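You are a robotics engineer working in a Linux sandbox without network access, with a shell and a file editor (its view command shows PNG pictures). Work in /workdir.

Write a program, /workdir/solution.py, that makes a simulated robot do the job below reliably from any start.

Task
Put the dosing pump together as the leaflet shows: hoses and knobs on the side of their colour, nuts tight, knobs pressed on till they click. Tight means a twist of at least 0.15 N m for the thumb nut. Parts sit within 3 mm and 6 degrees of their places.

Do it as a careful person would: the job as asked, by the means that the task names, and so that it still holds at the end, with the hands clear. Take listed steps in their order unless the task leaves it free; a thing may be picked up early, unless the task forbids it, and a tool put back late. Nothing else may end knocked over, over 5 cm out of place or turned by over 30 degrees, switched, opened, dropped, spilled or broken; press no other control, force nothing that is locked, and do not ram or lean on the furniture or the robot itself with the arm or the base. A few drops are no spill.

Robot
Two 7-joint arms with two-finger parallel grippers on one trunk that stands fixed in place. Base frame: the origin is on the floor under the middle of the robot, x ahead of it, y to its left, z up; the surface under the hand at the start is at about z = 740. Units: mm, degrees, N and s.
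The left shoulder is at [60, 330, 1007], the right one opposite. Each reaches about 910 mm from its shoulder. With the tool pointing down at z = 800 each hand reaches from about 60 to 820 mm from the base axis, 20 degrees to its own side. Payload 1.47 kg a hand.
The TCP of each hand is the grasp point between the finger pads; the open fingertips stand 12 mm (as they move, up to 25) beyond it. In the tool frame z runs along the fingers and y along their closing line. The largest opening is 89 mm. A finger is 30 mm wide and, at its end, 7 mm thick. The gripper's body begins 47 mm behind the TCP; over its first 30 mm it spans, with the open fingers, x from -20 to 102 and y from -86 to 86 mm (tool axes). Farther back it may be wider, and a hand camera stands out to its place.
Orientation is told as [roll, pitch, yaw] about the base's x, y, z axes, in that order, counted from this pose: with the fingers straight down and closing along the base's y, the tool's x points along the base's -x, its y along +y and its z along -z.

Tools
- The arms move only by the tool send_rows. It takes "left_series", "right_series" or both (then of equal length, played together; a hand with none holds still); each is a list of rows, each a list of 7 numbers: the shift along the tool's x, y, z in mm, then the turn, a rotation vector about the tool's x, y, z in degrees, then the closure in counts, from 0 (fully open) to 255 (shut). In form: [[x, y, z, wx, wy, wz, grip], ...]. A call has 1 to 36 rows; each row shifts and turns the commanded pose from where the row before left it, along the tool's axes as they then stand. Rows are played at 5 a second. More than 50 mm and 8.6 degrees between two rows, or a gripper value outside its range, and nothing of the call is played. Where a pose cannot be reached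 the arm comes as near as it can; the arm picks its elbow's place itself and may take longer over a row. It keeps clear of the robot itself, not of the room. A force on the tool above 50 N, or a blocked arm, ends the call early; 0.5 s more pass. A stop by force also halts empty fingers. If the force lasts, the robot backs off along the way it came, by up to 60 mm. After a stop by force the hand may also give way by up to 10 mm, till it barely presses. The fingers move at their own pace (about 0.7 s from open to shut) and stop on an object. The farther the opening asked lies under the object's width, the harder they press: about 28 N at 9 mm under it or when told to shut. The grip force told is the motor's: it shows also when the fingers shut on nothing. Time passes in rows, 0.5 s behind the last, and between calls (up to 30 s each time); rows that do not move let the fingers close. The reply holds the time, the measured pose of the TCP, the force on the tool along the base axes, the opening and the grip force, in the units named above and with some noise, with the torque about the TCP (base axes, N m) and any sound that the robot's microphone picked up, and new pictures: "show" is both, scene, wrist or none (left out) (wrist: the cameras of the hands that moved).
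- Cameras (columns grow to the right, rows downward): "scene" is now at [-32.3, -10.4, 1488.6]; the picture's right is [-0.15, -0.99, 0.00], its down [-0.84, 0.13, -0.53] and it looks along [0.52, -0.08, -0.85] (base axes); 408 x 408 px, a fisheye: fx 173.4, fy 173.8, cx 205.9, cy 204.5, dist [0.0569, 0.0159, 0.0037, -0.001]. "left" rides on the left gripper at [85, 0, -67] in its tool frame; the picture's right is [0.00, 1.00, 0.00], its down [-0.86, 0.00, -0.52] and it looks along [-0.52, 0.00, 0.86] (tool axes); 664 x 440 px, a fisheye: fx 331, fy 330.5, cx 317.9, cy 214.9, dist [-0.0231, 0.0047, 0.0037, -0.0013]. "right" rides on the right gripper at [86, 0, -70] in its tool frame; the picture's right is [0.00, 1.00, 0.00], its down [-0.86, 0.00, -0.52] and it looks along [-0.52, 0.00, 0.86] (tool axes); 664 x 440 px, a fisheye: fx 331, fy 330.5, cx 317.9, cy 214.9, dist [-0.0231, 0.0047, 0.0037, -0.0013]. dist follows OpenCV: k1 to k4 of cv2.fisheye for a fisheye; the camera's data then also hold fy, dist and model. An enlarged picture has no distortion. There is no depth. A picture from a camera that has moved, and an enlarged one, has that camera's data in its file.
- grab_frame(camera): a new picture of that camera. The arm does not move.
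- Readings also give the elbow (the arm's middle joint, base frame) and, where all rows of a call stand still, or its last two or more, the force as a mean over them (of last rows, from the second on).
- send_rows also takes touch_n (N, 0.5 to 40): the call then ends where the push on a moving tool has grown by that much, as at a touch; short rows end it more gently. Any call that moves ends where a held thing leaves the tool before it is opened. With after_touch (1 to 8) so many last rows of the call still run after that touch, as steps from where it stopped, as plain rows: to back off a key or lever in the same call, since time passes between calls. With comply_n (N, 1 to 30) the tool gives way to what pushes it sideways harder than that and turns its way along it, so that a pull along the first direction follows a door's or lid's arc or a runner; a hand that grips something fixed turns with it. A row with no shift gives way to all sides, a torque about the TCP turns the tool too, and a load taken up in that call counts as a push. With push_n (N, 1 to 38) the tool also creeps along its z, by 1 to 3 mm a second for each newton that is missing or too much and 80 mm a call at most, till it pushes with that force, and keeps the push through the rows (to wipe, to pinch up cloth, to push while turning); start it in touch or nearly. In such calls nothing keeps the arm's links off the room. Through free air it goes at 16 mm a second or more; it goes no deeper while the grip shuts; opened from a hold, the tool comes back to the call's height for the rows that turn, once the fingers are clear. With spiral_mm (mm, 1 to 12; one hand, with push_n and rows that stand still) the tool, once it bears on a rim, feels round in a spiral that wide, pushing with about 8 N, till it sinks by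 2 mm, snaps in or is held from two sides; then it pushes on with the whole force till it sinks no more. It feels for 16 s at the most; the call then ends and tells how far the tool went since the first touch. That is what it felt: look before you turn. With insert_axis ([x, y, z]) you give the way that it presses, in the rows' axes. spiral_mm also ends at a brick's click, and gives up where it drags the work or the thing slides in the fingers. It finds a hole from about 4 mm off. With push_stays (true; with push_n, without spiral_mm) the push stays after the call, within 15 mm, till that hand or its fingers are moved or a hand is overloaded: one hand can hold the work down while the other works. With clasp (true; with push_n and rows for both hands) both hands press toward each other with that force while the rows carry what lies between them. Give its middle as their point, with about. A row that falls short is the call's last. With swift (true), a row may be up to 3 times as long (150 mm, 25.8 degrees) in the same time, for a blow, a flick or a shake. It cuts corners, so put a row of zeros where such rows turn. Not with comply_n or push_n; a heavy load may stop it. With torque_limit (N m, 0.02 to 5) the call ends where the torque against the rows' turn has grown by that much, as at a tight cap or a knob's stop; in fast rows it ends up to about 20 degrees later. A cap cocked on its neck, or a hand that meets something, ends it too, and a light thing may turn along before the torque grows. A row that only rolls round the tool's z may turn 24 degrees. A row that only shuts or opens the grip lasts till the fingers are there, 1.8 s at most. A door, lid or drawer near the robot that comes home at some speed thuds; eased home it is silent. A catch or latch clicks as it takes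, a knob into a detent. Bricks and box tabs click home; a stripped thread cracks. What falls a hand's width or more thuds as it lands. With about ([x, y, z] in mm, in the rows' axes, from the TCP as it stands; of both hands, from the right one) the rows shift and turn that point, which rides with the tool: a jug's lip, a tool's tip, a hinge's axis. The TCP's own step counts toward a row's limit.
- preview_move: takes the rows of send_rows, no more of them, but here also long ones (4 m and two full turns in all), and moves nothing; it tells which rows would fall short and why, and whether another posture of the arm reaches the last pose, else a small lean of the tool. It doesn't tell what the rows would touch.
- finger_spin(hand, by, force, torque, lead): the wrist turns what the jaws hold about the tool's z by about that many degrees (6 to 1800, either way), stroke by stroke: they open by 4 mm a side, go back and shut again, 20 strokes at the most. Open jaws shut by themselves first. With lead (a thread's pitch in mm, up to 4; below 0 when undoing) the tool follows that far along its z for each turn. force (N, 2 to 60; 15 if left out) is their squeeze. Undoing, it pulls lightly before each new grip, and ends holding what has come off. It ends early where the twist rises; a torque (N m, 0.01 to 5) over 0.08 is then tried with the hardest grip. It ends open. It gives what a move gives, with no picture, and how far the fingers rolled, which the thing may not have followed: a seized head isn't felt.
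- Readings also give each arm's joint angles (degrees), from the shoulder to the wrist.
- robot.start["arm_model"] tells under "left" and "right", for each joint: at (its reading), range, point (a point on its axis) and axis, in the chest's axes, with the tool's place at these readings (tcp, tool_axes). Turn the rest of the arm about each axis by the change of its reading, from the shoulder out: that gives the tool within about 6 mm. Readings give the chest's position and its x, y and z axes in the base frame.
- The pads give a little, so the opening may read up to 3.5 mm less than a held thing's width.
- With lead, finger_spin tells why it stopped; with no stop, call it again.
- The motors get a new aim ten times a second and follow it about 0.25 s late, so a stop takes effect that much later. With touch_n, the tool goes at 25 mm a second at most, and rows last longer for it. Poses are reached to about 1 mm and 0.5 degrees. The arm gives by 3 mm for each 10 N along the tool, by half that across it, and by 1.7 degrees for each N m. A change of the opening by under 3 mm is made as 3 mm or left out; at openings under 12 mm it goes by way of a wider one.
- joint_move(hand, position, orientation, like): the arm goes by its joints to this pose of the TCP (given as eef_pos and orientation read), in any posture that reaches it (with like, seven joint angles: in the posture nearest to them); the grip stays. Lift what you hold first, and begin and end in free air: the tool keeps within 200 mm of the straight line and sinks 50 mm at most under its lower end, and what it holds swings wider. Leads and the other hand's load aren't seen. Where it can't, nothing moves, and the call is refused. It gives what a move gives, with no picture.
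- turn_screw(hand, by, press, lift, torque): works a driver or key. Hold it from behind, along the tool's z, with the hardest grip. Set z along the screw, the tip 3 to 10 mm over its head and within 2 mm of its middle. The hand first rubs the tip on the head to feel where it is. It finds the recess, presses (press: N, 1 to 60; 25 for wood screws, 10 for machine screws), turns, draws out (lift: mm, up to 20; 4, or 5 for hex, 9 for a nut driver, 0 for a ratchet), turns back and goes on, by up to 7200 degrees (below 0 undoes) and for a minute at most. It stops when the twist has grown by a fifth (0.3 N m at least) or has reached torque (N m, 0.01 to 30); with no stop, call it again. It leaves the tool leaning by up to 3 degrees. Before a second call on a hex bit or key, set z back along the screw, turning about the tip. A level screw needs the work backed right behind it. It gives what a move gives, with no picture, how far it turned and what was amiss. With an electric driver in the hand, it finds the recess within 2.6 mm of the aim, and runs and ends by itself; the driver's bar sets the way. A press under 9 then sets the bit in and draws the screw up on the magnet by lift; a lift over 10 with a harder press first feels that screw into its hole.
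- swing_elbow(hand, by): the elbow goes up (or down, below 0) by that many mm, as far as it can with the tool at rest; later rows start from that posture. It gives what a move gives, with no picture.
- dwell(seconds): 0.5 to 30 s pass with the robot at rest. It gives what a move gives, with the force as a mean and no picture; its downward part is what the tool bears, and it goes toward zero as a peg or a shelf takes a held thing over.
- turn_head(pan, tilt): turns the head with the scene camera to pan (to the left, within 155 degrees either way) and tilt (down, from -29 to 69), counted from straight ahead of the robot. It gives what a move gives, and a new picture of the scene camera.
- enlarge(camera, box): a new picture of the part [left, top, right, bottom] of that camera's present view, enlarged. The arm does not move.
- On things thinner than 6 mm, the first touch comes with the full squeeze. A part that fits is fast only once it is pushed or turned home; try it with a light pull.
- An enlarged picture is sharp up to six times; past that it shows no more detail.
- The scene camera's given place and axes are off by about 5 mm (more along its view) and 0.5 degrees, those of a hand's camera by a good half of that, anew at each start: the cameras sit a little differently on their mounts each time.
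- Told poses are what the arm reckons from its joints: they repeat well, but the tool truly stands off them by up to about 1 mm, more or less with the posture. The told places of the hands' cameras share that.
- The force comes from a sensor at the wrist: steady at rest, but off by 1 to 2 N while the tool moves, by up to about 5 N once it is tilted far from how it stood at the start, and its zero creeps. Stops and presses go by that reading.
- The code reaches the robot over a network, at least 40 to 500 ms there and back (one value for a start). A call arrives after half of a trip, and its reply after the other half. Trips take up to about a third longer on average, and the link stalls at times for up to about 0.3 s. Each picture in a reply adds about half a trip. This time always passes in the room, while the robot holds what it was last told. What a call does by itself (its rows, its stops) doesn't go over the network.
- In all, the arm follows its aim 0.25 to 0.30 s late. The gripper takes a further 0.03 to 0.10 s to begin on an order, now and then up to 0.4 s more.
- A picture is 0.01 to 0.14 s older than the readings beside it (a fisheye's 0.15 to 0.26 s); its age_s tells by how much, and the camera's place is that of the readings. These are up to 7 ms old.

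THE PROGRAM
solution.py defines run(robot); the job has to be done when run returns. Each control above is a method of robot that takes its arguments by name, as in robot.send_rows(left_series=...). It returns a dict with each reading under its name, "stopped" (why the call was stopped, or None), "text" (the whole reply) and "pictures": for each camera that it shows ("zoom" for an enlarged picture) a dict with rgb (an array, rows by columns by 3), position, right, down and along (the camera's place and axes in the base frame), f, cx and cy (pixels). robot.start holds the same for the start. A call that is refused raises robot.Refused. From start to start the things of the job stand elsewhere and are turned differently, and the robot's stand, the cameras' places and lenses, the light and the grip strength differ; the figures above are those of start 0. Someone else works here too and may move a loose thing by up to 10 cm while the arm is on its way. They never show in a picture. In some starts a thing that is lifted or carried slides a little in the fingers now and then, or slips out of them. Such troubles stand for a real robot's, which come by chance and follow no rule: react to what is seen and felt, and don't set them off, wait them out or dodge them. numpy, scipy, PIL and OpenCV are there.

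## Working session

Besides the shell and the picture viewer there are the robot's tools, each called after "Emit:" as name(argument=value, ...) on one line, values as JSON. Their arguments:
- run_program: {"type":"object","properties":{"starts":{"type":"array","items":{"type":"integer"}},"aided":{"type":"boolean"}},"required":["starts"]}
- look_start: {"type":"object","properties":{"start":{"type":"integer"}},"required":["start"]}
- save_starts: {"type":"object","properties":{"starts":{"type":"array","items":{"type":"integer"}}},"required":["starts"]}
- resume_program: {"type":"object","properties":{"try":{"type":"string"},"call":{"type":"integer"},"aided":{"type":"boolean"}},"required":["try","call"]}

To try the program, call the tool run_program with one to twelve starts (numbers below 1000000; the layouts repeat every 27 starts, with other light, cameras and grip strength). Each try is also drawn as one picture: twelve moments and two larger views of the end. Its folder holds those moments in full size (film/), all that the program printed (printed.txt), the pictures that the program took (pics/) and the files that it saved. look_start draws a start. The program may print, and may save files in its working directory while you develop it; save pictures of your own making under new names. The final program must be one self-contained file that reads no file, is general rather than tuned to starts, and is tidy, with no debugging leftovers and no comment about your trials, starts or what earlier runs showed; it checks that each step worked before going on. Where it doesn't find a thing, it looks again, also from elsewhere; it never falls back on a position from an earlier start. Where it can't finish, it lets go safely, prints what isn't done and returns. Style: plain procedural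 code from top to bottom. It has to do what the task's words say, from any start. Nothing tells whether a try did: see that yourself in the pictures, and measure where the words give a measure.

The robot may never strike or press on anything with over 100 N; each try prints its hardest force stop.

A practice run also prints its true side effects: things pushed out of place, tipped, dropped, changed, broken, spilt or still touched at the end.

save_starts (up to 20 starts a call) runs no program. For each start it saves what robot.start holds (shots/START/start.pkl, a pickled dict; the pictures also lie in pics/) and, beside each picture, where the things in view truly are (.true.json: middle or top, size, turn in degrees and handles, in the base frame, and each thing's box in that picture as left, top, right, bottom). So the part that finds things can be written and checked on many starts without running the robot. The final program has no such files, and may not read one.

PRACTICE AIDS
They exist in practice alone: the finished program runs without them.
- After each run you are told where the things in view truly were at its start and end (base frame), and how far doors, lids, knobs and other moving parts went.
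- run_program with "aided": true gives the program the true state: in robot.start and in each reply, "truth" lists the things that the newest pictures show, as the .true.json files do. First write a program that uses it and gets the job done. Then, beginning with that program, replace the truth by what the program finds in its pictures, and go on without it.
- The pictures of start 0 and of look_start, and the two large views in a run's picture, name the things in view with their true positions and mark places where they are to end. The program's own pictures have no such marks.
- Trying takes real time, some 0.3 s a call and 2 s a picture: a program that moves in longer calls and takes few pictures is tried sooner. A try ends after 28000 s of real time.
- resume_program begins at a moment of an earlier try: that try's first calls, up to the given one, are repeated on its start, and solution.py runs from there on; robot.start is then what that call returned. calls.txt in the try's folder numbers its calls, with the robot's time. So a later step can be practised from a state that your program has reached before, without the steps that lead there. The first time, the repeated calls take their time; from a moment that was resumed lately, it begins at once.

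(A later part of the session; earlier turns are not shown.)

```bash
cd /workdir; ls; wc -l src/*; cat build.sh final.sh; cat dev/flip.py
```

```text
__pycache__
build.sh
dev
exp
final.sh
old1
old2
old3
old4
old5
pics
runs
shots
solution.py
src
start0
tab.py
v.png
v1.png
v2.png
  104 src/a_head.py
  193 src/b_shapes.py
  134 src/c_motion.py
  253 src/d_vision.py
  225 src/e_find.py
  104 src/f_plan.py
  398 src/g_steps.py
 1411 total
#!/bin/sh
cd /workdir; cat src/[a-y]_*.py dev/hooks.py "$@" > solution.py; python3 -c "import ast;ast.parse(open('solution.py').read())"; python3 -m pyflakes solution.py 2>/dev/null | head; wc -l solution.py
#!/bin/bash
# the program without the development hooks
cd /workdir; cat src/[a-y]_*.py | grep -v '^ *note(' | python -c "import sys; sys.stdout.write(sys.stdin.read().rstrip('\n')+'\n')" > ${1:-solution.py}; python -m py_compile ${1:-solution.py}

_st={}
def lay_on_back(part,place,drop):
    way=best_way(part,shift(420,0,TABLE)) 
    pick(part,way); giver=way.hand; taker,side=("right",1) if giver=="left" else ("left",-1)
    pass
    middle=shift(400,0,980)
    give,take=(middle@turn(x=a*side)@turn(z=180)@FINGERS_DOWN for a in (-90,90))
    approach(giver,outward_pose(giver,apply(middle,[0,100*side,0]))); line(giver,give)
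    ghost=tool_pose(giver)@job.held.pose@turn(y=180)@shift(z=-42)
    opts=[ghost@turn(z=a)@shift(0,37.5,17+finger_length(5))@turn(z=s)@FINGERS_DOWN for a in (0,25,-25,50,-50) for s in (0,180)]
    tool=min(opts,key=lambda t:np.linalg.norm(rotvec(inverse(take)@t)))
    set_fingers(taker,30); job.parked[taker]=False
    line(taker,tool@shift(z=-80)); home_in(taker,tool,step=8); set_fingers(taker,0)
    note('REVERSE',np.round(rotvec(inverse(take)@tool)),reading(taker,'opening'),reading(taker,'wrist_force'))
    job.held=SimpleNamespace(hand=taker,part=part,width=5,pose=inverse(tool)@ghost)
    set_fingers(giver,44); line(giver,give@shift(z=-120),step=15); park(giver)
    line(taker,outward_pose(taker,[400,0,980]))
    p=place(taker) if callable(place) else place
    opts=[p@turn(z=a) for a in range(0,360,15)]
    opts=[q for q in opts if reaches(taker,raised(q,40)@inverse(job.held.pose))]
    p=opts[_st['rng'].integers(len(opts))]
    carry(p,40); line(taker,raised(p,drop)@inverse(job.held.pose),step=3,touch_n=3); let_go(taker,40)
    part.pose=None
    return p
def truth_of(tag,near):
    v=overview(nearer_hand(near),near)
    note(tag,v.id,[(t['centre'],t['yaw'],t['tilt']) for t in _last['truth'] or [] if 'cover' in t['name'] and np.hypot(*(near[:2,3]-t['centre'][:2]))<120])
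def run(robot):
    begin(robot); survey()
    rng=_st['rng']=np.random.default_rng(int(job.pump[0,3]*1000))
    for _ in range(3):
        draw=best_draw()
        if draw[:3,3].any(): draw_pump(draw)
    covers=[p for p in job.loose if p.kind=='cover']
    for part in covers:
        way=best_way(part,shift(420,0,TABLE)); taker='right' if way.hand=='left' else 'left'
        tray=job.trays[0 if taker=='left' else 1]
        hard=np.vstack([apply(job.pump,PUMP_TOPS)]+[apply(q.pose,q.tops) for q in job.loose if q is not part])
        for _ in range(5000):
            p=shift(tray[0,3]+rng.uniform(-190,90),tray[1,3]+rng.uniform(-150,150),TABLE); p=at_height(p,floor_at(p))
            if p[2,3]<DECK and np.linalg.norm(hard[:,:2]-p[:2,3],axis=1).min()>58 and abs(p[1,3])<abs(tray[1,3])+80 and np.linalg.norm(p[:2,3]-job.shoulder[taker][:2])<620: break
        try:
            p=lay_on_back(part,p,rng.uniform(6,22)); truth_of('LAID',p); search(p)
            for _ in range(5):
                mv=[m for m in moves('cover',job.pump) if m.part is part][0]
                try:
                    install(mv) if mv.way else set_aside(mv)
                    if part.seat is not None: note('DONE'); print('DONE'); break
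                except Lost as lost:
                    truth_of('NOW',lost.args[0]); search(lost.args[0])
        except (Trouble,robot.Refused) as t:
            note('FAILED',t); print('FAILED',t); break
    for hand in HANDS: park(hand)
```

```bash
cd /workdir; cat src/a_head.py src/c_motion.py src/f_plan.py src/g_steps.py
```

```text
"""Assembles the twin dosing pump: rotors, rollers, hoses, covers, thumb nuts, knobs.

Poses are 4 x 4 matrices in the base frame (mm). A part's frame has its origin in the middle of
its underside; the pump's frame has its origin in the middle of its deck, with x toward the blue
side and y toward the pump heads. Things are spotted by their colours and then measured by fitting
the outline of their shape to enlarged pictures of the hand cameras.
"""
from collections import namedtuple
from contextlib import suppress
from itertools import islice, product
from types import SimpleNamespace

import cv2
import numpy as np
from scipy.ndimage import gaussian_filter1d, map_coordinates
from scipy.optimize import linear_sum_assignment
from scipy.spatial.transform import Rotation

HANDS = ("left", "right")
TABLE = 740.0
TRAY = TABLE + 4
DECK = TABLE + 52
LOOK_Z = 900.0
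TRAVEL_Z = 935.0
HOVER = 15.0
SECOND_LOOK = 30.0
DETOUR = 100.0
MAX_STRETCH = 640.0
MAX_TWIST = 160.0
NUT_TORQUE = 0.22
FINGERS_DOWN = np.diag([-1.0, 1.0, -1.0, 1.0])

job = SimpleNamespace()


class Trouble(Exception):
    """The job cannot go on; the text says why."""


class Lost(Trouble):
    """A part is not where it should be."""


# ---------------------------------------------------------------- poses

def shift(x=0.0, y=0.0, z=0.0):
    pose = np.eye(4)
    pose[:3, 3] = x, y, z
    return pose


def turn(x=0.0, y=0.0, z=0.0):
    pose = np.eye(4)
    pose[:3, :3] = cv2.Rodrigues(np.radians([x, y, z]))[0]
    return pose


def slide(angle, length):
    return shift(length * np.cos(np.radians(angle)), length * np.sin(np.radians(angle)))


def nudge(six):
    return shift(*six[:3]) @ turn(*six[3:])


def inverse(pose):
    return np.linalg.inv(pose)


def apply(pose, points):
    return np.asarray(points, float) @ pose[:3, :3].T + pose[:3, 3]


def rotvec(pose):
    return Rotation.from_matrix(pose[:3, :3]).as_rotvec(degrees=True)


def heading(vector):
    return np.degrees(np.arctan2(vector[1], vector[0]))


def slant(pose):
    """By how many degrees the pose's z axis is off the upright."""
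    return np.degrees(np.arccos(min(abs(pose[2, 2]), 1)))


def apart(pose, other):
    """The level distance between two poses."""
    return float(np.linalg.norm(pose[:2, 3] - other[:2, 3]))


def level(pose):
    """The upright pose at the same place and with the same heading."""
    return shift(*pose[:3, 3]) @ turn(z=heading(pose[:3, 0]))


def raised(pose, by):
    return shift(z=by) @ pose


def at_height(pose, z):
    return raised(pose, z - pose[2, 3])


# ---------------------------------------------------------------- moving

def call(tool, **arguments):
    reply = getattr(job.robot, tool)(**arguments)
    if "left_eef_pos" in reply:
        job.reply = reply
    job.heard += [row for row in reply["text"].splitlines() if row.startswith("heard")]
    return reply


def reading(hand, name):
    return np.array(job.reply[f"{hand}_{name}"], float)


def tool_pose(hand):
    pose = shift(*reading(hand, "eef_pos"))
    pose[:3, :3] = Rotation.from_euler("xyz", reading(hand, "orientation"), degrees=True).as_matrix()
    return pose @ FINGERS_DOWN @ job.drift[hand]


def arm_figures(hand, pose):
    """The distance from the shoulder to the wrist, and the last joint's angle, at this tool pose."""
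    x, y, z = (job.shoulder[hand] - pose[:3, 3]) @ pose[:3, :3] + [0, 0, 247]
    return np.hypot(np.hypot(x, y) - 76, z), heading([-x, -y])


def reaches(hand, pose):
    stretch, twist = arm_figures(hand, pose)
    return 230 < stretch < MAX_STRETCH and abs(twist) < MAX_TWIST


def within_reach(hand, pose):
    """The pose, drawn toward the shoulder as far as it takes to reach it."""
    inward = job.shoulder[hand][:2] - pose[:2, 3]
    while arm_figures(hand, pose)[0] > MAX_STRETCH:
        pose = shift(*(3 * inward / np.linalg.norm(inward))) @ pose
    return pose


def outward_pose(hand, place, twist=0.0):
    """The tool pointing down at the place, its camera on the side away from the shoulder."""
    return shift(*place) @ turn(z=heading(np.array(place) - job.shoulder[hand]) + 180 + twist) @ FINGERS_DOWN


def plain_posture(hand, pose):
    """Joint angles for the pose with the elbow upright."""
    wrist = apply(pose, [0, 0, -247]) - job.shoulder[hand]
    out, up = np.hypot(*wrist[:2]) - 76, wrist[2]
    span = min(np.hypot(out, up), 645)
    upper, fore = 297.7, 351.2
    at_shoulder = np.degrees(np.arccos((upper ** 2 + span ** 2 - fore ** 2) / (2 * upper * span)))
    at_elbow = np.degrees(np.arccos((upper ** 2 + fore ** 2 - span ** 2) / (2 * upper * fore)))
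    second = heading([up, out]) - at_shoulder - 10.2
    fourth = 202.9 - at_elbow
    mirror = 1 if hand == "right" else -1
    last = -mirror * arm_figures(hand, pose)[1]
    return [float(angle) for angle in (mirror * heading(wrist), second, 0, fourth, 0, 180 - second - fourth, last)]


def send(hand, rows, **options):
    rows = [[float(value) for value in row] + [job.closure[hand]] for row in rows]
    return call("send_rows", **{f"{hand}_series": rows}, **options)


def line(hand, pose, step=30.0, settle=0, **options):
    """Moves the tool straight to the pose, by `step` mm a row; tells whether it got there unstopped."""
    start, goal = (end @ inverse(job.drift[hand]) for end in (job.aim[hand], pose))
    change = inverse(start) @ goal
    way, spin = change[:3, 3], rotvec(change)
    count = int(np.ceil(max(np.linalg.norm(way) / step, np.linalg.norm(spin) / 8, 1)))
    rows = [[*(way @ turn(*spin * i / count)[:3, :3] / count), *spin / count] for i in range(count)]
    rows += [[0] * 6] * settle
    for first in range(0, len(rows), 36):
        reply = send(hand, rows[first:first + 36], **options)
        if reply["stopped"]:
            done = apply(inverse(start), reading(hand, "eef_pos")) @ way / max(way @ way, 1e-9)
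            on_line = start @ shift(*way * done) @ turn(*spin * done) @ job.drift[hand]
            job.aim[hand] = on_line if "row's line" in reply["text"] else tool_pose(hand)
            return False
    job.aim[hand] = pose
    return True


def take_bearings(hand):
    """Lets the next move start from where the fingertips are, rather than from where they were sent."""
    job.aim[hand] = shift(*apply(tool_pose(hand) - job.aim[hand], [0, 0, 30])) @ job.aim[hand]


def home_in(hand, pose, step):
    """Moves through free air to the pose, and then makes up for what the arm fell short."""
    line(hand, pose, step, settle=1)
    take_bearings(hand)
    line(hand, pose)


def rise(hand):
    """Takes the tool up to the height at which it travels."""
    for _ in range(2):
        if job.aim[hand][2, 3] < TRAVEL_Z - 15:
            line(hand, within_reach(hand, at_height(job.aim[hand], TRAVEL_Z)))


def jump(hand, pose):
    """Moves through free air by the joints, into the plain posture."""
    pose = within_reach(hand, pose)
    told = pose @ inverse(job.drift[hand]) @ FINGERS_DOWN
    angles = Rotation.from_matrix(told[:3, :3]).as_euler("xyz", degrees=True)
    try:
        reply = call("joint_move", hand=hand, position=told[:3, 3].tolist(), orientation=angles.tolist(),
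                     like=plain_posture(hand, pose))
        job.aim[hand] = tool_pose(hand) if reply["stopped"] else pose
    except job.robot.Refused:
        line(hand, pose)


def park(hand):
    if not job.parked[hand]:
        rise(hand)
        jump(hand, outward_pose(hand, job.shoulder[hand] + [300, 170 if hand == "left" else -170, -10]))
        job.parked[hand] = True


def take_turn(hand):
    """Gets the other arm out of the way, and this one up."""
    park("left" if hand == "right" else "right")
    job.parked[hand] = False
    rise(hand)


def set_fingers(hand, opening):
    job.closure[hand] = int(np.clip(round((88.8 - opening) / 0.3484), 0, 255))
    send(hand, [[0] * 6])


# ---------------------------------------------------------------- choosing a grip

def grips(kind):
    """The ways to hold a part: (cost, the tool's pose in the part's frame, the width between the pads)."""
    spec = KINDS[kind]
    for aside, tilt, angle in product(spec.asides, spec.tilts, spec.headings):
        by_ends = kind == "hose" and angle % 180 == 90
        width, tip = (65, 12) if by_ends else (spec.width, spec.tip)
        cost = tilt / 4 + 3 * by_ends + 3 * (aside != spec.asides[0]) + 2 * (kind == "roller" and angle == 180)
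        lean = turn(y=tilt) @ shift(z=finger_length(width)) @ FINGERS_DOWN
        # A roller is held off centre on the side away from the rotor's hub, whichever way the hand faces.
        stand = shift(aside) @ turn(z=angle) if kind == "roller" else turn(z=angle) @ shift(aside)
        yield cost, raised(stand @ lean, tip + 14 * np.sin(np.radians(tilt))), width


def obstacles(but=None):
    """Points on the pump, the trays and the loose parts."""
    points = [apply(job.pump, PUMP_TOPS)] + [apply(tray, rectangle(128, 118, 9)) for tray in job.trays]
    if but is not None and floor_at(but.pose) == DECK:
        points = [apply(job.pump @ part.seat, part.tops) for part in job.fitted
                  if not encloses(part.shape, job.pump @ part.seat, but.pose)]
    points += [apply(part.pose, part.tops) for part in job.loose if part is not but]
    return np.vstack(points + [np.zeros((1, 3))])


def clearance(tool, opening, points):
    """The least gap between the points and the space that the hand sweeps on its way in."""
    x, y, z = apply(inverse(tool), points).T
    tip = finger_length(opening)
    gaps = [np.maximum.reduce([x0 - x, x - x1, np.abs(y) - half, z - depth]) for x0, x1, half, depth in (
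        (-15, 15, opening / 2 + 9, tip), (-15, 15, opening / 2 + 26, tip - 24), (-20, 20, opening / 2 + 45, tip - 45),
        (-40, 105, 60, -47))]
    return float(np.min(gaps))


def strain(hand, tool):
    """How awkward a pose is for the arm."""
    stretch, twist = arm_figures(hand, tool)
    return (twist / 100) ** 2 + max(stretch - 600, 0) / 15


def ways(part, goal):
    """The ways to take the part and to hold it at the goal."""
    spec, points = KINDS[part.kind], obstacles(part)
    points = points[np.linalg.norm(points[:, :2] - part.pose[:2, 3], axis=1) < 160]
    for hand, (cost, grip, width) in product(HANDS, grips(part.kind)):
        over = raised(goal, spec.entry + HOVER) @ grip
        if not reaches(hand, over):
            continue
        for spin in spec.spins:
            tool = part.pose @ turn(z=spin) @ grip
            if not reaches(hand, raised(tool, SECOND_LOOK)):
                continue
            for slack in (14, 6):
                gap = clearance(tool, width + slack, points) if len(points) else 9
                if gap > 0.5:
                    total = cost + strain(hand, over) + strain(hand, tool) + max(5 - gap, 0) + (14 - slack) / 2
                    total += sum(6 for old in job.failed if apart(old, tool) < 12 and old[:3, 0] @ tool[:3, 0] > 0.8)
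                    yield SimpleNamespace(cost=total, hand=hand, grip=grip, spin=spin, width=width,
                                          opening=width + slack)


def best_way(part, goal, among=None):
    return min(islice(ways(part, goal), among), key=lambda way: way.cost, default=None)


def empty_seats(kind):
    """The seats that still want a part of this kind: [(the side's colour, pose in the pump's frame)]."""
    if kind == "roller":
        seats = [(colour, HEAD[colour] @ turn(z=angle) @ shift(-14, 0, 3)) for colour in SIDE for angle in (0, 180)]
    else:
        base = {"hose": SOCKET, "knob": KNOB_SHAFT}.get(kind, HEAD)
        seats = [(colour, raised(base[colour], 42 if kind == "nut" else 0)) for colour in SIDE]
    taken = [part.seat for part in job.fitted if part.kind == kind]
    return [(colour, seat) for colour, seat in seats if all(apart(seat, other) > 5 for other in taken)]


def moves(kind, pump, among=None):
    """Which loose part of this kind goes to which seat, and how: the way is None where no hand can do it."""
    parts, seats = [part for part in job.loose if part.kind == kind], empty_seats(kind)
    table = np.empty((len(parts), len(seats)), object)
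    for (i, part), (j, (colour, seat)) in product(enumerate(parts), enumerate(seats)):
        suits = part.colour in (None, colour)
        way = best_way(part, pump @ seat, among) if suits else None
        cost = way.cost if way else 1e3 if suits else 1e6
        table[i, j] = SimpleNamespace(part=part, side=colour, seat=seat, way=way, cost=cost)
    return table[linear_sum_assignment([[move.cost for move in row] for row in table])].tolist()


def best_draw():
    """The shortest shift of the pump that brings its seats within reach, clear of the trays."""
    rims = np.vstack([apply(tray, rectangle(130, 120, 0)) for tray in job.trays])
    best = (np.inf, np.eye(4))
    for length, angle in [(0, 0), *product(range(15, 121, 15), (180, 160, 200, 140, 220))]:
        draw = slide(angle, length)
        if length >= best[0]:
            break
        path = [apply(inverse(slide(angle, way) @ job.pump), rims) for way in (length / 2, length, length + 6)]
        if length == 0 or np.abs(np.vstack(path)[:, :2] / [121, 86]).max(1).min() > 1:
            stuck = sum(move.way is None for kind in KINDS for move in moves(kind, draw @ job.pump, 1))
            best = min(best, (length + DETOUR * stuck, draw), key=lambda entry: entry[0])
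    return best[1]


# ---------------------------------------------------------------- handling

def approach(hand, tool):
    """Takes the tool through free air to above the pose."""
    take_turn(hand)
    jump(hand, at_height(tool, TRAVEL_Z))


def draw_pump(draw):
    """Slides the pump over the table, holding it by the frame of a hose socket."""
    options = [(hand, SOCKET[colour] @ turn(z=angle) @ shift(z=2 + finger_length(17)) @ FINGERS_DOWN)
               for hand, colour, angle in product(HANDS, SIDE, (0, 180))]
    options = [(hand, grip) for hand, grip in options if reaches(hand, raised(job.pump @ grip, SECOND_LOOK))]
    if not options:
        raise Trouble("the pump is out of reach")
    hand, grip = min(options, key=lambda option: strain(option[0], job.pump @ option[1]))
    approach(hand, job.pump @ grip)
    set_fingers(hand, 27)
    if sight_pump(hand, level(grip @ FINGERS_DOWN)):
        line(hand, within_reach(hand, at_height(job.pump @ grip, LOOK_Z)))
        line(hand, raised(job.pump @ grip, SECOND_LOOK), step=15, settle=2)
        if sight_pump(hand, level(grip @ FINGERS_DOWN)) and line(hand, job.pump @ grip, step=3, touch_n=6):
            set_fingers(hand, 0)
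            if abs(reading(hand, "opening") - 17) < 3:
                start = tool_pose(hand)
                line(hand, shift(*draw[:3, 3] * (1 + 6 / apart(draw, np.eye(4)))) @ job.aim[hand], step=4, touch_n=25)
                job.pump = shift(*(tool_pose(hand) - start)[:2, 3]) @ job.pump
                line(hand, tool_pose(hand))
            let_go(hand, 27)
    spot_pump(hand, 120)
    note("drawn", draw[:3, 3].round(), job.pump[:3, 3].round(), round(heading(job.pump[:3, 0])))
< truncated lines 374-397 >
...d, way.opening)
    if not sight_loose(hand, part, 5):
        return False
    if slant(part.pose) > slant(planned) + 6:
        # The grip has to be chosen anew for a part that leans.
        raise Lost(part.pose)
    near = part.pose @ shift(z=SECOND_LOOK) @ way.grip
    line(hand, within_reach(hand, at_height(near, LOOK_Z)))
    line(hand, within_reach(hand, near), step=20, settle=3)
    if not sight_loose(hand, part, 1.5):
        return False
    take_bearings(hand)
    line(hand, part.pose @ way.grip, step=3, touch_n=5, settle=1)
    miss = (inverse(tool_pose(hand)) @ part.pose @ way.grip)[:3, 3]
    if np.linalg.norm(miss) > 3:
        note("blocked", miss.round(1))
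        return False
    set_fingers(hand, 0)
    note("grip", reading(hand, "opening"), reading(hand, "gripper_force"), reading(hand, "wrist_force"), miss.round(1))
    in_hand = shift(miss[0], 0, miss[2]) @ inverse(way.grip)
    job.held = SimpleNamespace(hand=hand, part=part, width=way.width, pose=in_hand)
    if abs(reading(hand, "opening") - way.width) > 2.5 or not sight_held():
        let_go(hand, max(way.opening, reading(hand, "opening") + 6))
    return job.held is not None


def lift():
    """Lifts the held part clear of what it stood on."""
    hand = job.held.hand
    height = SECOND_LOOK + (25 if floor_at(job.held.part.pose) == DECK else 0)
    line(hand, within_reach(hand, raised(job.aim[hand], height)), step=12)
    check_hold()


def pick(part, way):
    """Takes the part up. A cover that turns out to lie on its back is turned over instead."""
    part.pose = part.pose @ turn(z=way.spin)
    if not grasp(part, way):
        job.failed.append(part.pose @ way.grip)
        if part.kind == "cover" and pinch_wall(part):
            turn_over()
            lose(part, part.pose, "lay on its back")
        lose(part, part.pose, "could not be taken where it was last seen")
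    lift()


def carry(goal, height):
    """Carries the held part to that height over the goal."""
    hand = job.held.hand
    tool = raised(goal, height) @ inverse(job.held.pose)
    rise(hand)
    check_hold()
    jump(hand, at_height(tool, TRAVEL_Z))
    check_hold()
    line(hand, within_reach(hand, tool), step=15, settle=1)


def offset(goal):
    """Where the held part is, in the goal's frame."""
    return (inverse(goal) @ tool_pose(job.held.hand) @ job.held.pose)[:3, 3]


def let_go(hand, opening):
    set_fingers(hand, opening)
    job.held = None
    line(hand, within_reach(hand, raised(job.aim[hand], 25)), step=10)
    take_bearings(hand)


def put_down(place):
    """Sets the held part down on a tray or on the table."""
    held = job.held
    carry(place, 35)
    check_hold()
    line(held.hand, raised(place, -6) @ inverse(held.pose), step=2, touch_n=4)
    note("put down", offset(place).round(1))
    let_go(held.hand, held.width + 6)
    held.part.pose = held.part.home = place


def free_places(but=None):
    """Clear places on the table in front of the pump."""
    points = obstacles(but)
    places = [shift(x, y, TABLE) for x, y in product((420, 360, 300), (0, 130, -130))]
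    places = [place for place in places if np.linalg.norm(points[:, :2] - place[:2, 3], axis=1).min() > 85]
    if not places:
        raise Trouble("there is no room to set a part down")
    return places


def pinch_wall(part):
    """Feels whether a cover lies on its back, and if so takes it by its round wall, which lines it up with
    the fingers; tells whether they hold it."""
    hand, place = nearer_hand(part.pose), at_height(part.pose, floor_at(part.pose))
    seen, points = spot(overview(hand, place), "cover", None, place, 25), obstacles(part)
    walls = [turn(z=angle) @ shift(0, 37.5, 15 + finger_length(6)) @ turn(z=spin) @ FINGERS_DOWN
             for angle, spin in product((0, 25, -25, 50, -50), (0, 180))]
    options = [(pose @ grip, grip) for (_, pose), grip in product(seen[:1], walls)
               if reaches(hand, raised(pose @ grip, SECOND_LOOK)) and clearance(pose @ grip, 40, points) > 1]
    for tool, grip in options[:1]:
        approach(hand, tool)
        set_fingers(hand, 40)
        line(hand, within_reach(hand, raised(tool, 60)))
        line(hand, raised(tool, -7), step=3, touch_n=3)
        note("felt", (tool_pose(hand) - tool)[:3, 3].round(1), reading(hand, "wrist_force"))
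        if (tool_pose(hand) - tool)[2, 3] < 10:
            line(hand, raised(tool_pose(hand), 2))
            set_fingers(hand, 0)
            note("pinched", reading(hand, "opening"), reading(hand, "wrist_force"))
            job.held = SimpleNamespace(hand=hand, part=part, width=6, pose=inverse(grip))
            if not holding():
                let_go(hand, 40)
    return job.held is not None


def turn_over():
    """Passes the cover from the hand that holds its wall to the other, which takes it by its boss;
    the hand that then has it sets it down."""
    giver, part = job.held.hand, job.held.part
    taker, side = ("right", 1) if giver == "left" else ("left", -1)
    middle, place = shift(400, 0, 980), free_places(part)[0]
    give, take = (middle @ turn(x=angle * side) @ turn(z=180) @ FINGERS_DOWN for angle in (-90, 90))
    lift()
    approach(giver, outward_pose(giver, apply(middle, [0, 100 * side, 0])))
    line(giver, give)
    check_hold()
    cover = tool_pose(giver) @ job.held.pose @ shift(z=42) @ turn(y=180)
    take = shift(*apply(cover, [0, 0, 33 + finger_length(20)]) - take[:3, 3]) @ take
    job.parked[taker] = False
    set_fingers(taker, 40)
    line(taker, take @ shift(z=-80))
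    home_in(taker, take @ shift(z=-22), step=15)
    line(taker, take, step=3, touch_n=4)
    set_fingers(taker, 0)
    note("taken", reading(taker, "opening"), reading(taker, "wrist_force"), reading(giver, "opening"))
    if abs(reading(taker, "opening") - 20) < 3:
        job.held = SimpleNamespace(hand=taker, part=part, width=20, pose=inverse(take) @ cover)
    holder, other = (taker, giver) if job.held.hand == taker else (giver, taker)
    set_fingers(other, 40)
    line(other, job.aim[other] @ shift(z=-120), step=15)
    park(other)
    line(holder, outward_pose(holder, at_height(place, middle[2, 3])[:3, 3]))
    put_down(level(at_height(job.aim[holder] @ job.held.pose, TABLE)))


def set_aside(move):
    """Makes a move possible that no hand can do: sets its part down in front of the pump, turned as
    needed, or else the part next to it."""
    places = free_places()
    near = [part for part in job.loose if apart(part.pose, move.part.pose) < 110]
    for part in sorted(near, key=lambda part: apart(part.pose, move.part.pose))[:3]:
        options = []
        for place in (place @ turn(z=angle) for place, angle in product(places[:2], range(0, 360, 60))):
            way = onward = best_way(part, place, 60)
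            if part is move.part:
                onward = best_way(SimpleNamespace(kind=part.kind, pose=place), job.pump @ move.seat, 60)
            if way and onward:
                options.append((way.cost + onward.cost, way, place))
        if options:
            _, way, place = min(options, key=lambda option: option[0])
            note("== aside", part.kind, way.hand, place[:3, 3].round())
            pick(part, way)
            put_down(place)
            return
    raise Trouble(f"no hand can bring a {move.part.kind} to its seat")


def insert(seat):
    """Lowers the held part onto its seat, feeling for the way in; tells whether it went in or slipped out there."""
    held = job.held
    hand, spec = held.hand, KINDS[held.part.kind]
    for _ in range(3):
        carry(job.pump @ seat, spec.entry + HOVER)
        if not holding():
            return True
        sight_held()
        if not sight_pump(hand, seat, placed(as_hider(held.part.shape, 9), tool_pose(hand) @ held.pose)):
            spot_pump(hand, 120)
            continue
        goal = job.pump @ seat
        home_in(hand, raised(goal, spec.entry + 4) @ inverse(held.pose), step=5)
        note("lined", offset(goal).round(2))
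        line(hand, raised(goal, spec.rest - 6) @ inverse(held.pose), step=2, touch_n=5)
        note("down", offset(goal).round(2), reading(hand, "wrist_force"))
        for _ in range(2):
            x, y, z = offset(goal)
            if holding() and z > spec.rest + spec.play and np.hypot(x, y) < 3:
                send(hand, [[0] * 6] * 5, push_n=9, spiral_mm=3, insert_axis=(-held.pose[:3, 2]).tolist())
                take_bearings(hand)
                note("spiral", offset(goal).round(2), reading(hand, "wrist_force"))
        x, y, z = offset(goal)
        if not holding() or z < spec.rest + spec.play + 0.5 and np.hypot(x, y) < 5:
            line(hand, tool_pose(hand))
            return True
        line(hand, raised(job.aim[hand], spec.entry + HOVER - z), step=6)
    return False


def look_at_seat(hand, part, seat, height):
    """Backs off and measures the pump, and the part that should stand `height` over its seat."""
    line(hand, within_reach(hand, at_height(job.aim[hand], LOOK_Z)), step=15)
    set_fingers(hand, 70)
    stand = inverse(job.pump) @ job.aim[hand]
    for _ in range(2):
        if sight_pump(hand, seat, placed(as_hider(part.shape, 9), raised(job.pump @ seat, height))):
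            break
        spot_pump(hand, 120)
        approach(hand, job.pump @ stand)
        line(hand, within_reach(hand, job.pump @ stand), settle=2)
    return sight_seated(hand, part, seat, height)


def over_seat(hand, seat, height, tips):
    """The tool, turned as it is now, with this point of it at that height over the seat."""
    return shift(*raised(job.pump @ seat, height)[:3, 3] - apply(job.aim[hand], tips)) @ job.aim[hand]


def tighten(hand, part, seat, height):
    """Screws down the nut that stands `height` over its seat; tells whether it is tight and down."""
    for attempt in range(3):
        set_fingers(hand, 36)
        tool = over_seat(hand, seat, height, [0, 0, finger_length(24)])
        home_in(hand, raised(tool, 18), step=10)
        twist = ""
        if line(hand, tool, step=4, touch_n=6):
            if attempt and height > 1.5:
                call("finger_spin", hand=hand, by=-180, force=30, lead=-1.0)
            for _ in range(6):
                twist = call("finger_spin", hand=hand, by=1800, force=15, torque=NUT_TORQUE, lead=1.0)["stopped"] or ""
                note("spun", (tool_pose(hand) - tool)[:3, 3].round(1), reading(hand, "wrist_force"))
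                if twist:
                    break
            job.aim[hand] = tool_pose(hand)
        let_go(hand, 38)
        pose = look_at_seat(hand, part, seat, 0)
        if pose is None:
            lose(part, job.pump @ seat, "is not on its seat")
        height = max(pose[2, 3], 0)
        if height < 1.5 and "rose to the torque" in twist:
            return True
    return False


def press_home(hand, seat):
    """Presses on the knob with the shut fingers; tells whether it clicked."""
    set_fingers(hand, 0)
    tool = over_seat(hand, seat, 18, [-9 if slant(job.aim[hand]) > 5 else 0, 0, finger_length(0)])
    line(hand, raised(tool, 12), step=10)
    for force in (26, 32, 38):
        line(hand, raised(tool, -30), step=2, touch_n=force)
        note("pressed", (tool_pose(hand) - tool)[:3, 3].round(1), reading(hand, "wrist_force"))
        line(hand, raised(tool, 12), step=8)
        if any("snap" in sound or "click" in sound for sound in job.heard):
            return True
    return False


def install(move):
    """Takes a part to its seat and makes it fast there."""
    part, seat, hand, spec = move.part, move.seat, move.way.hand, KINDS[move.part.kind]
    note("== install", part.kind, move.side, hand, part.pose[:3, 3].round(), move.way.spin, np.round(rotvec(move.way.grip @ FINGERS_DOWN)), move.way.opening, move.cost)
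    pick(part, move.way)
    job.heard.clear()
    if not insert(seat):
        put_down(part.home)
        return
    if not holding():
        print(f"A {part.kind} slipped out of the fingers over its seat.")
    let_go(hand, move.way.width + 8)
    pose = look_at_seat(hand, part, seat, spec.rest)
    if pose is None:
        lose(part, job.pump @ seat, "is not on its seat")
    part.pose = job.pump @ seat @ pose
    if pose[2, 3] > spec.rest + (4 if part.kind == "roller" else 2.3):
        return
    if part.kind == "nut" and not tighten(hand, part, seat, spec.rest):
        raise Trouble("a nut did not get tight")
    if part.kind == "knob" and not press_home(hand, seat):
        raise Trouble("a knob did not click")
    part.seat = seat
    job.loose = [other for other in job.loose if other is not part]
    job.fitted.append(part)


def next_move(kind):
    """The easiest move. A part that lies on the pump goes first, and the hand that is out goes on while it has work."""
    def effort(move):
        changes_hands = move.way is None or job.parked[move.way.hand]
        return move.cost + 10 * changes_hands - 50 * (floor_at(move.part.pose) == DECK)

    return min(moves(kind, job.pump), key=effort)


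def install_all(kind):
    """Fits the parts of one kind, trying again where one was lost or would not go in."""
    for _ in range(len(empty_seats(kind)) + 10):
        if not empty_seats(kind):
            return
        move = next_move(kind)
        try:
            if move.way:
                install(move)
            else:
                set_aside(move)
        except Lost as lost:
            search(lost.args[0])
    if empty_seats(kind):
        raise Trouble(f"a {kind} would not go to its seat")


# ---------------------------------------------------------------- the job

def begin(robot):
    start = robot.start
    job.robot, job.reply, job.lens = robot, start, dict(start["pictures"])
    chest = np.array(start["chest position"]), np.array(start["chest axes"])
    job.shoulder = {hand: chest[0] + np.array(start["arm_model"][hand]["point"][0]) @ chest[1] for hand in HANDS}
    job.drift = {hand: np.eye(4) for hand in HANDS}
    job.aim = {hand: tool_pose(hand) for hand in HANDS}
    job.mount = {hand: inverse(tool_pose(hand)) @ camera_pose(job.lens[hand]) for hand in HANDS}
    job.mount_error = {camera: np.eye(4) for camera in job.lens}
    job.closure, job.parked, job.balance = dict.fromkeys(HANDS, 0), dict.fromkeys(HANDS, False), {}
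    job.held = None
    job.trays, job.loose, job.fitted, job.failed, job.heard = [], [], [], [], []


def run(robot):
    begin(robot)
    try:
        survey()
        for _ in range(3):
            draw = best_draw()
            if draw[:3, 3].any():
                draw_pump(draw)
        for kind in KINDS:
            install_all(kind)
        print("The pump is put together.")
    except (Trouble, robot.Refused) as trouble:
        print(f"Stopped: {trouble}. Not fitted:", ", ".join(kind for kind in KINDS for _ in empty_seats(kind)))
    if job.held:
        with suppress(Lost):
            put_down(job.held.part.home)
    for hand in HANDS:
        park(hand)
```

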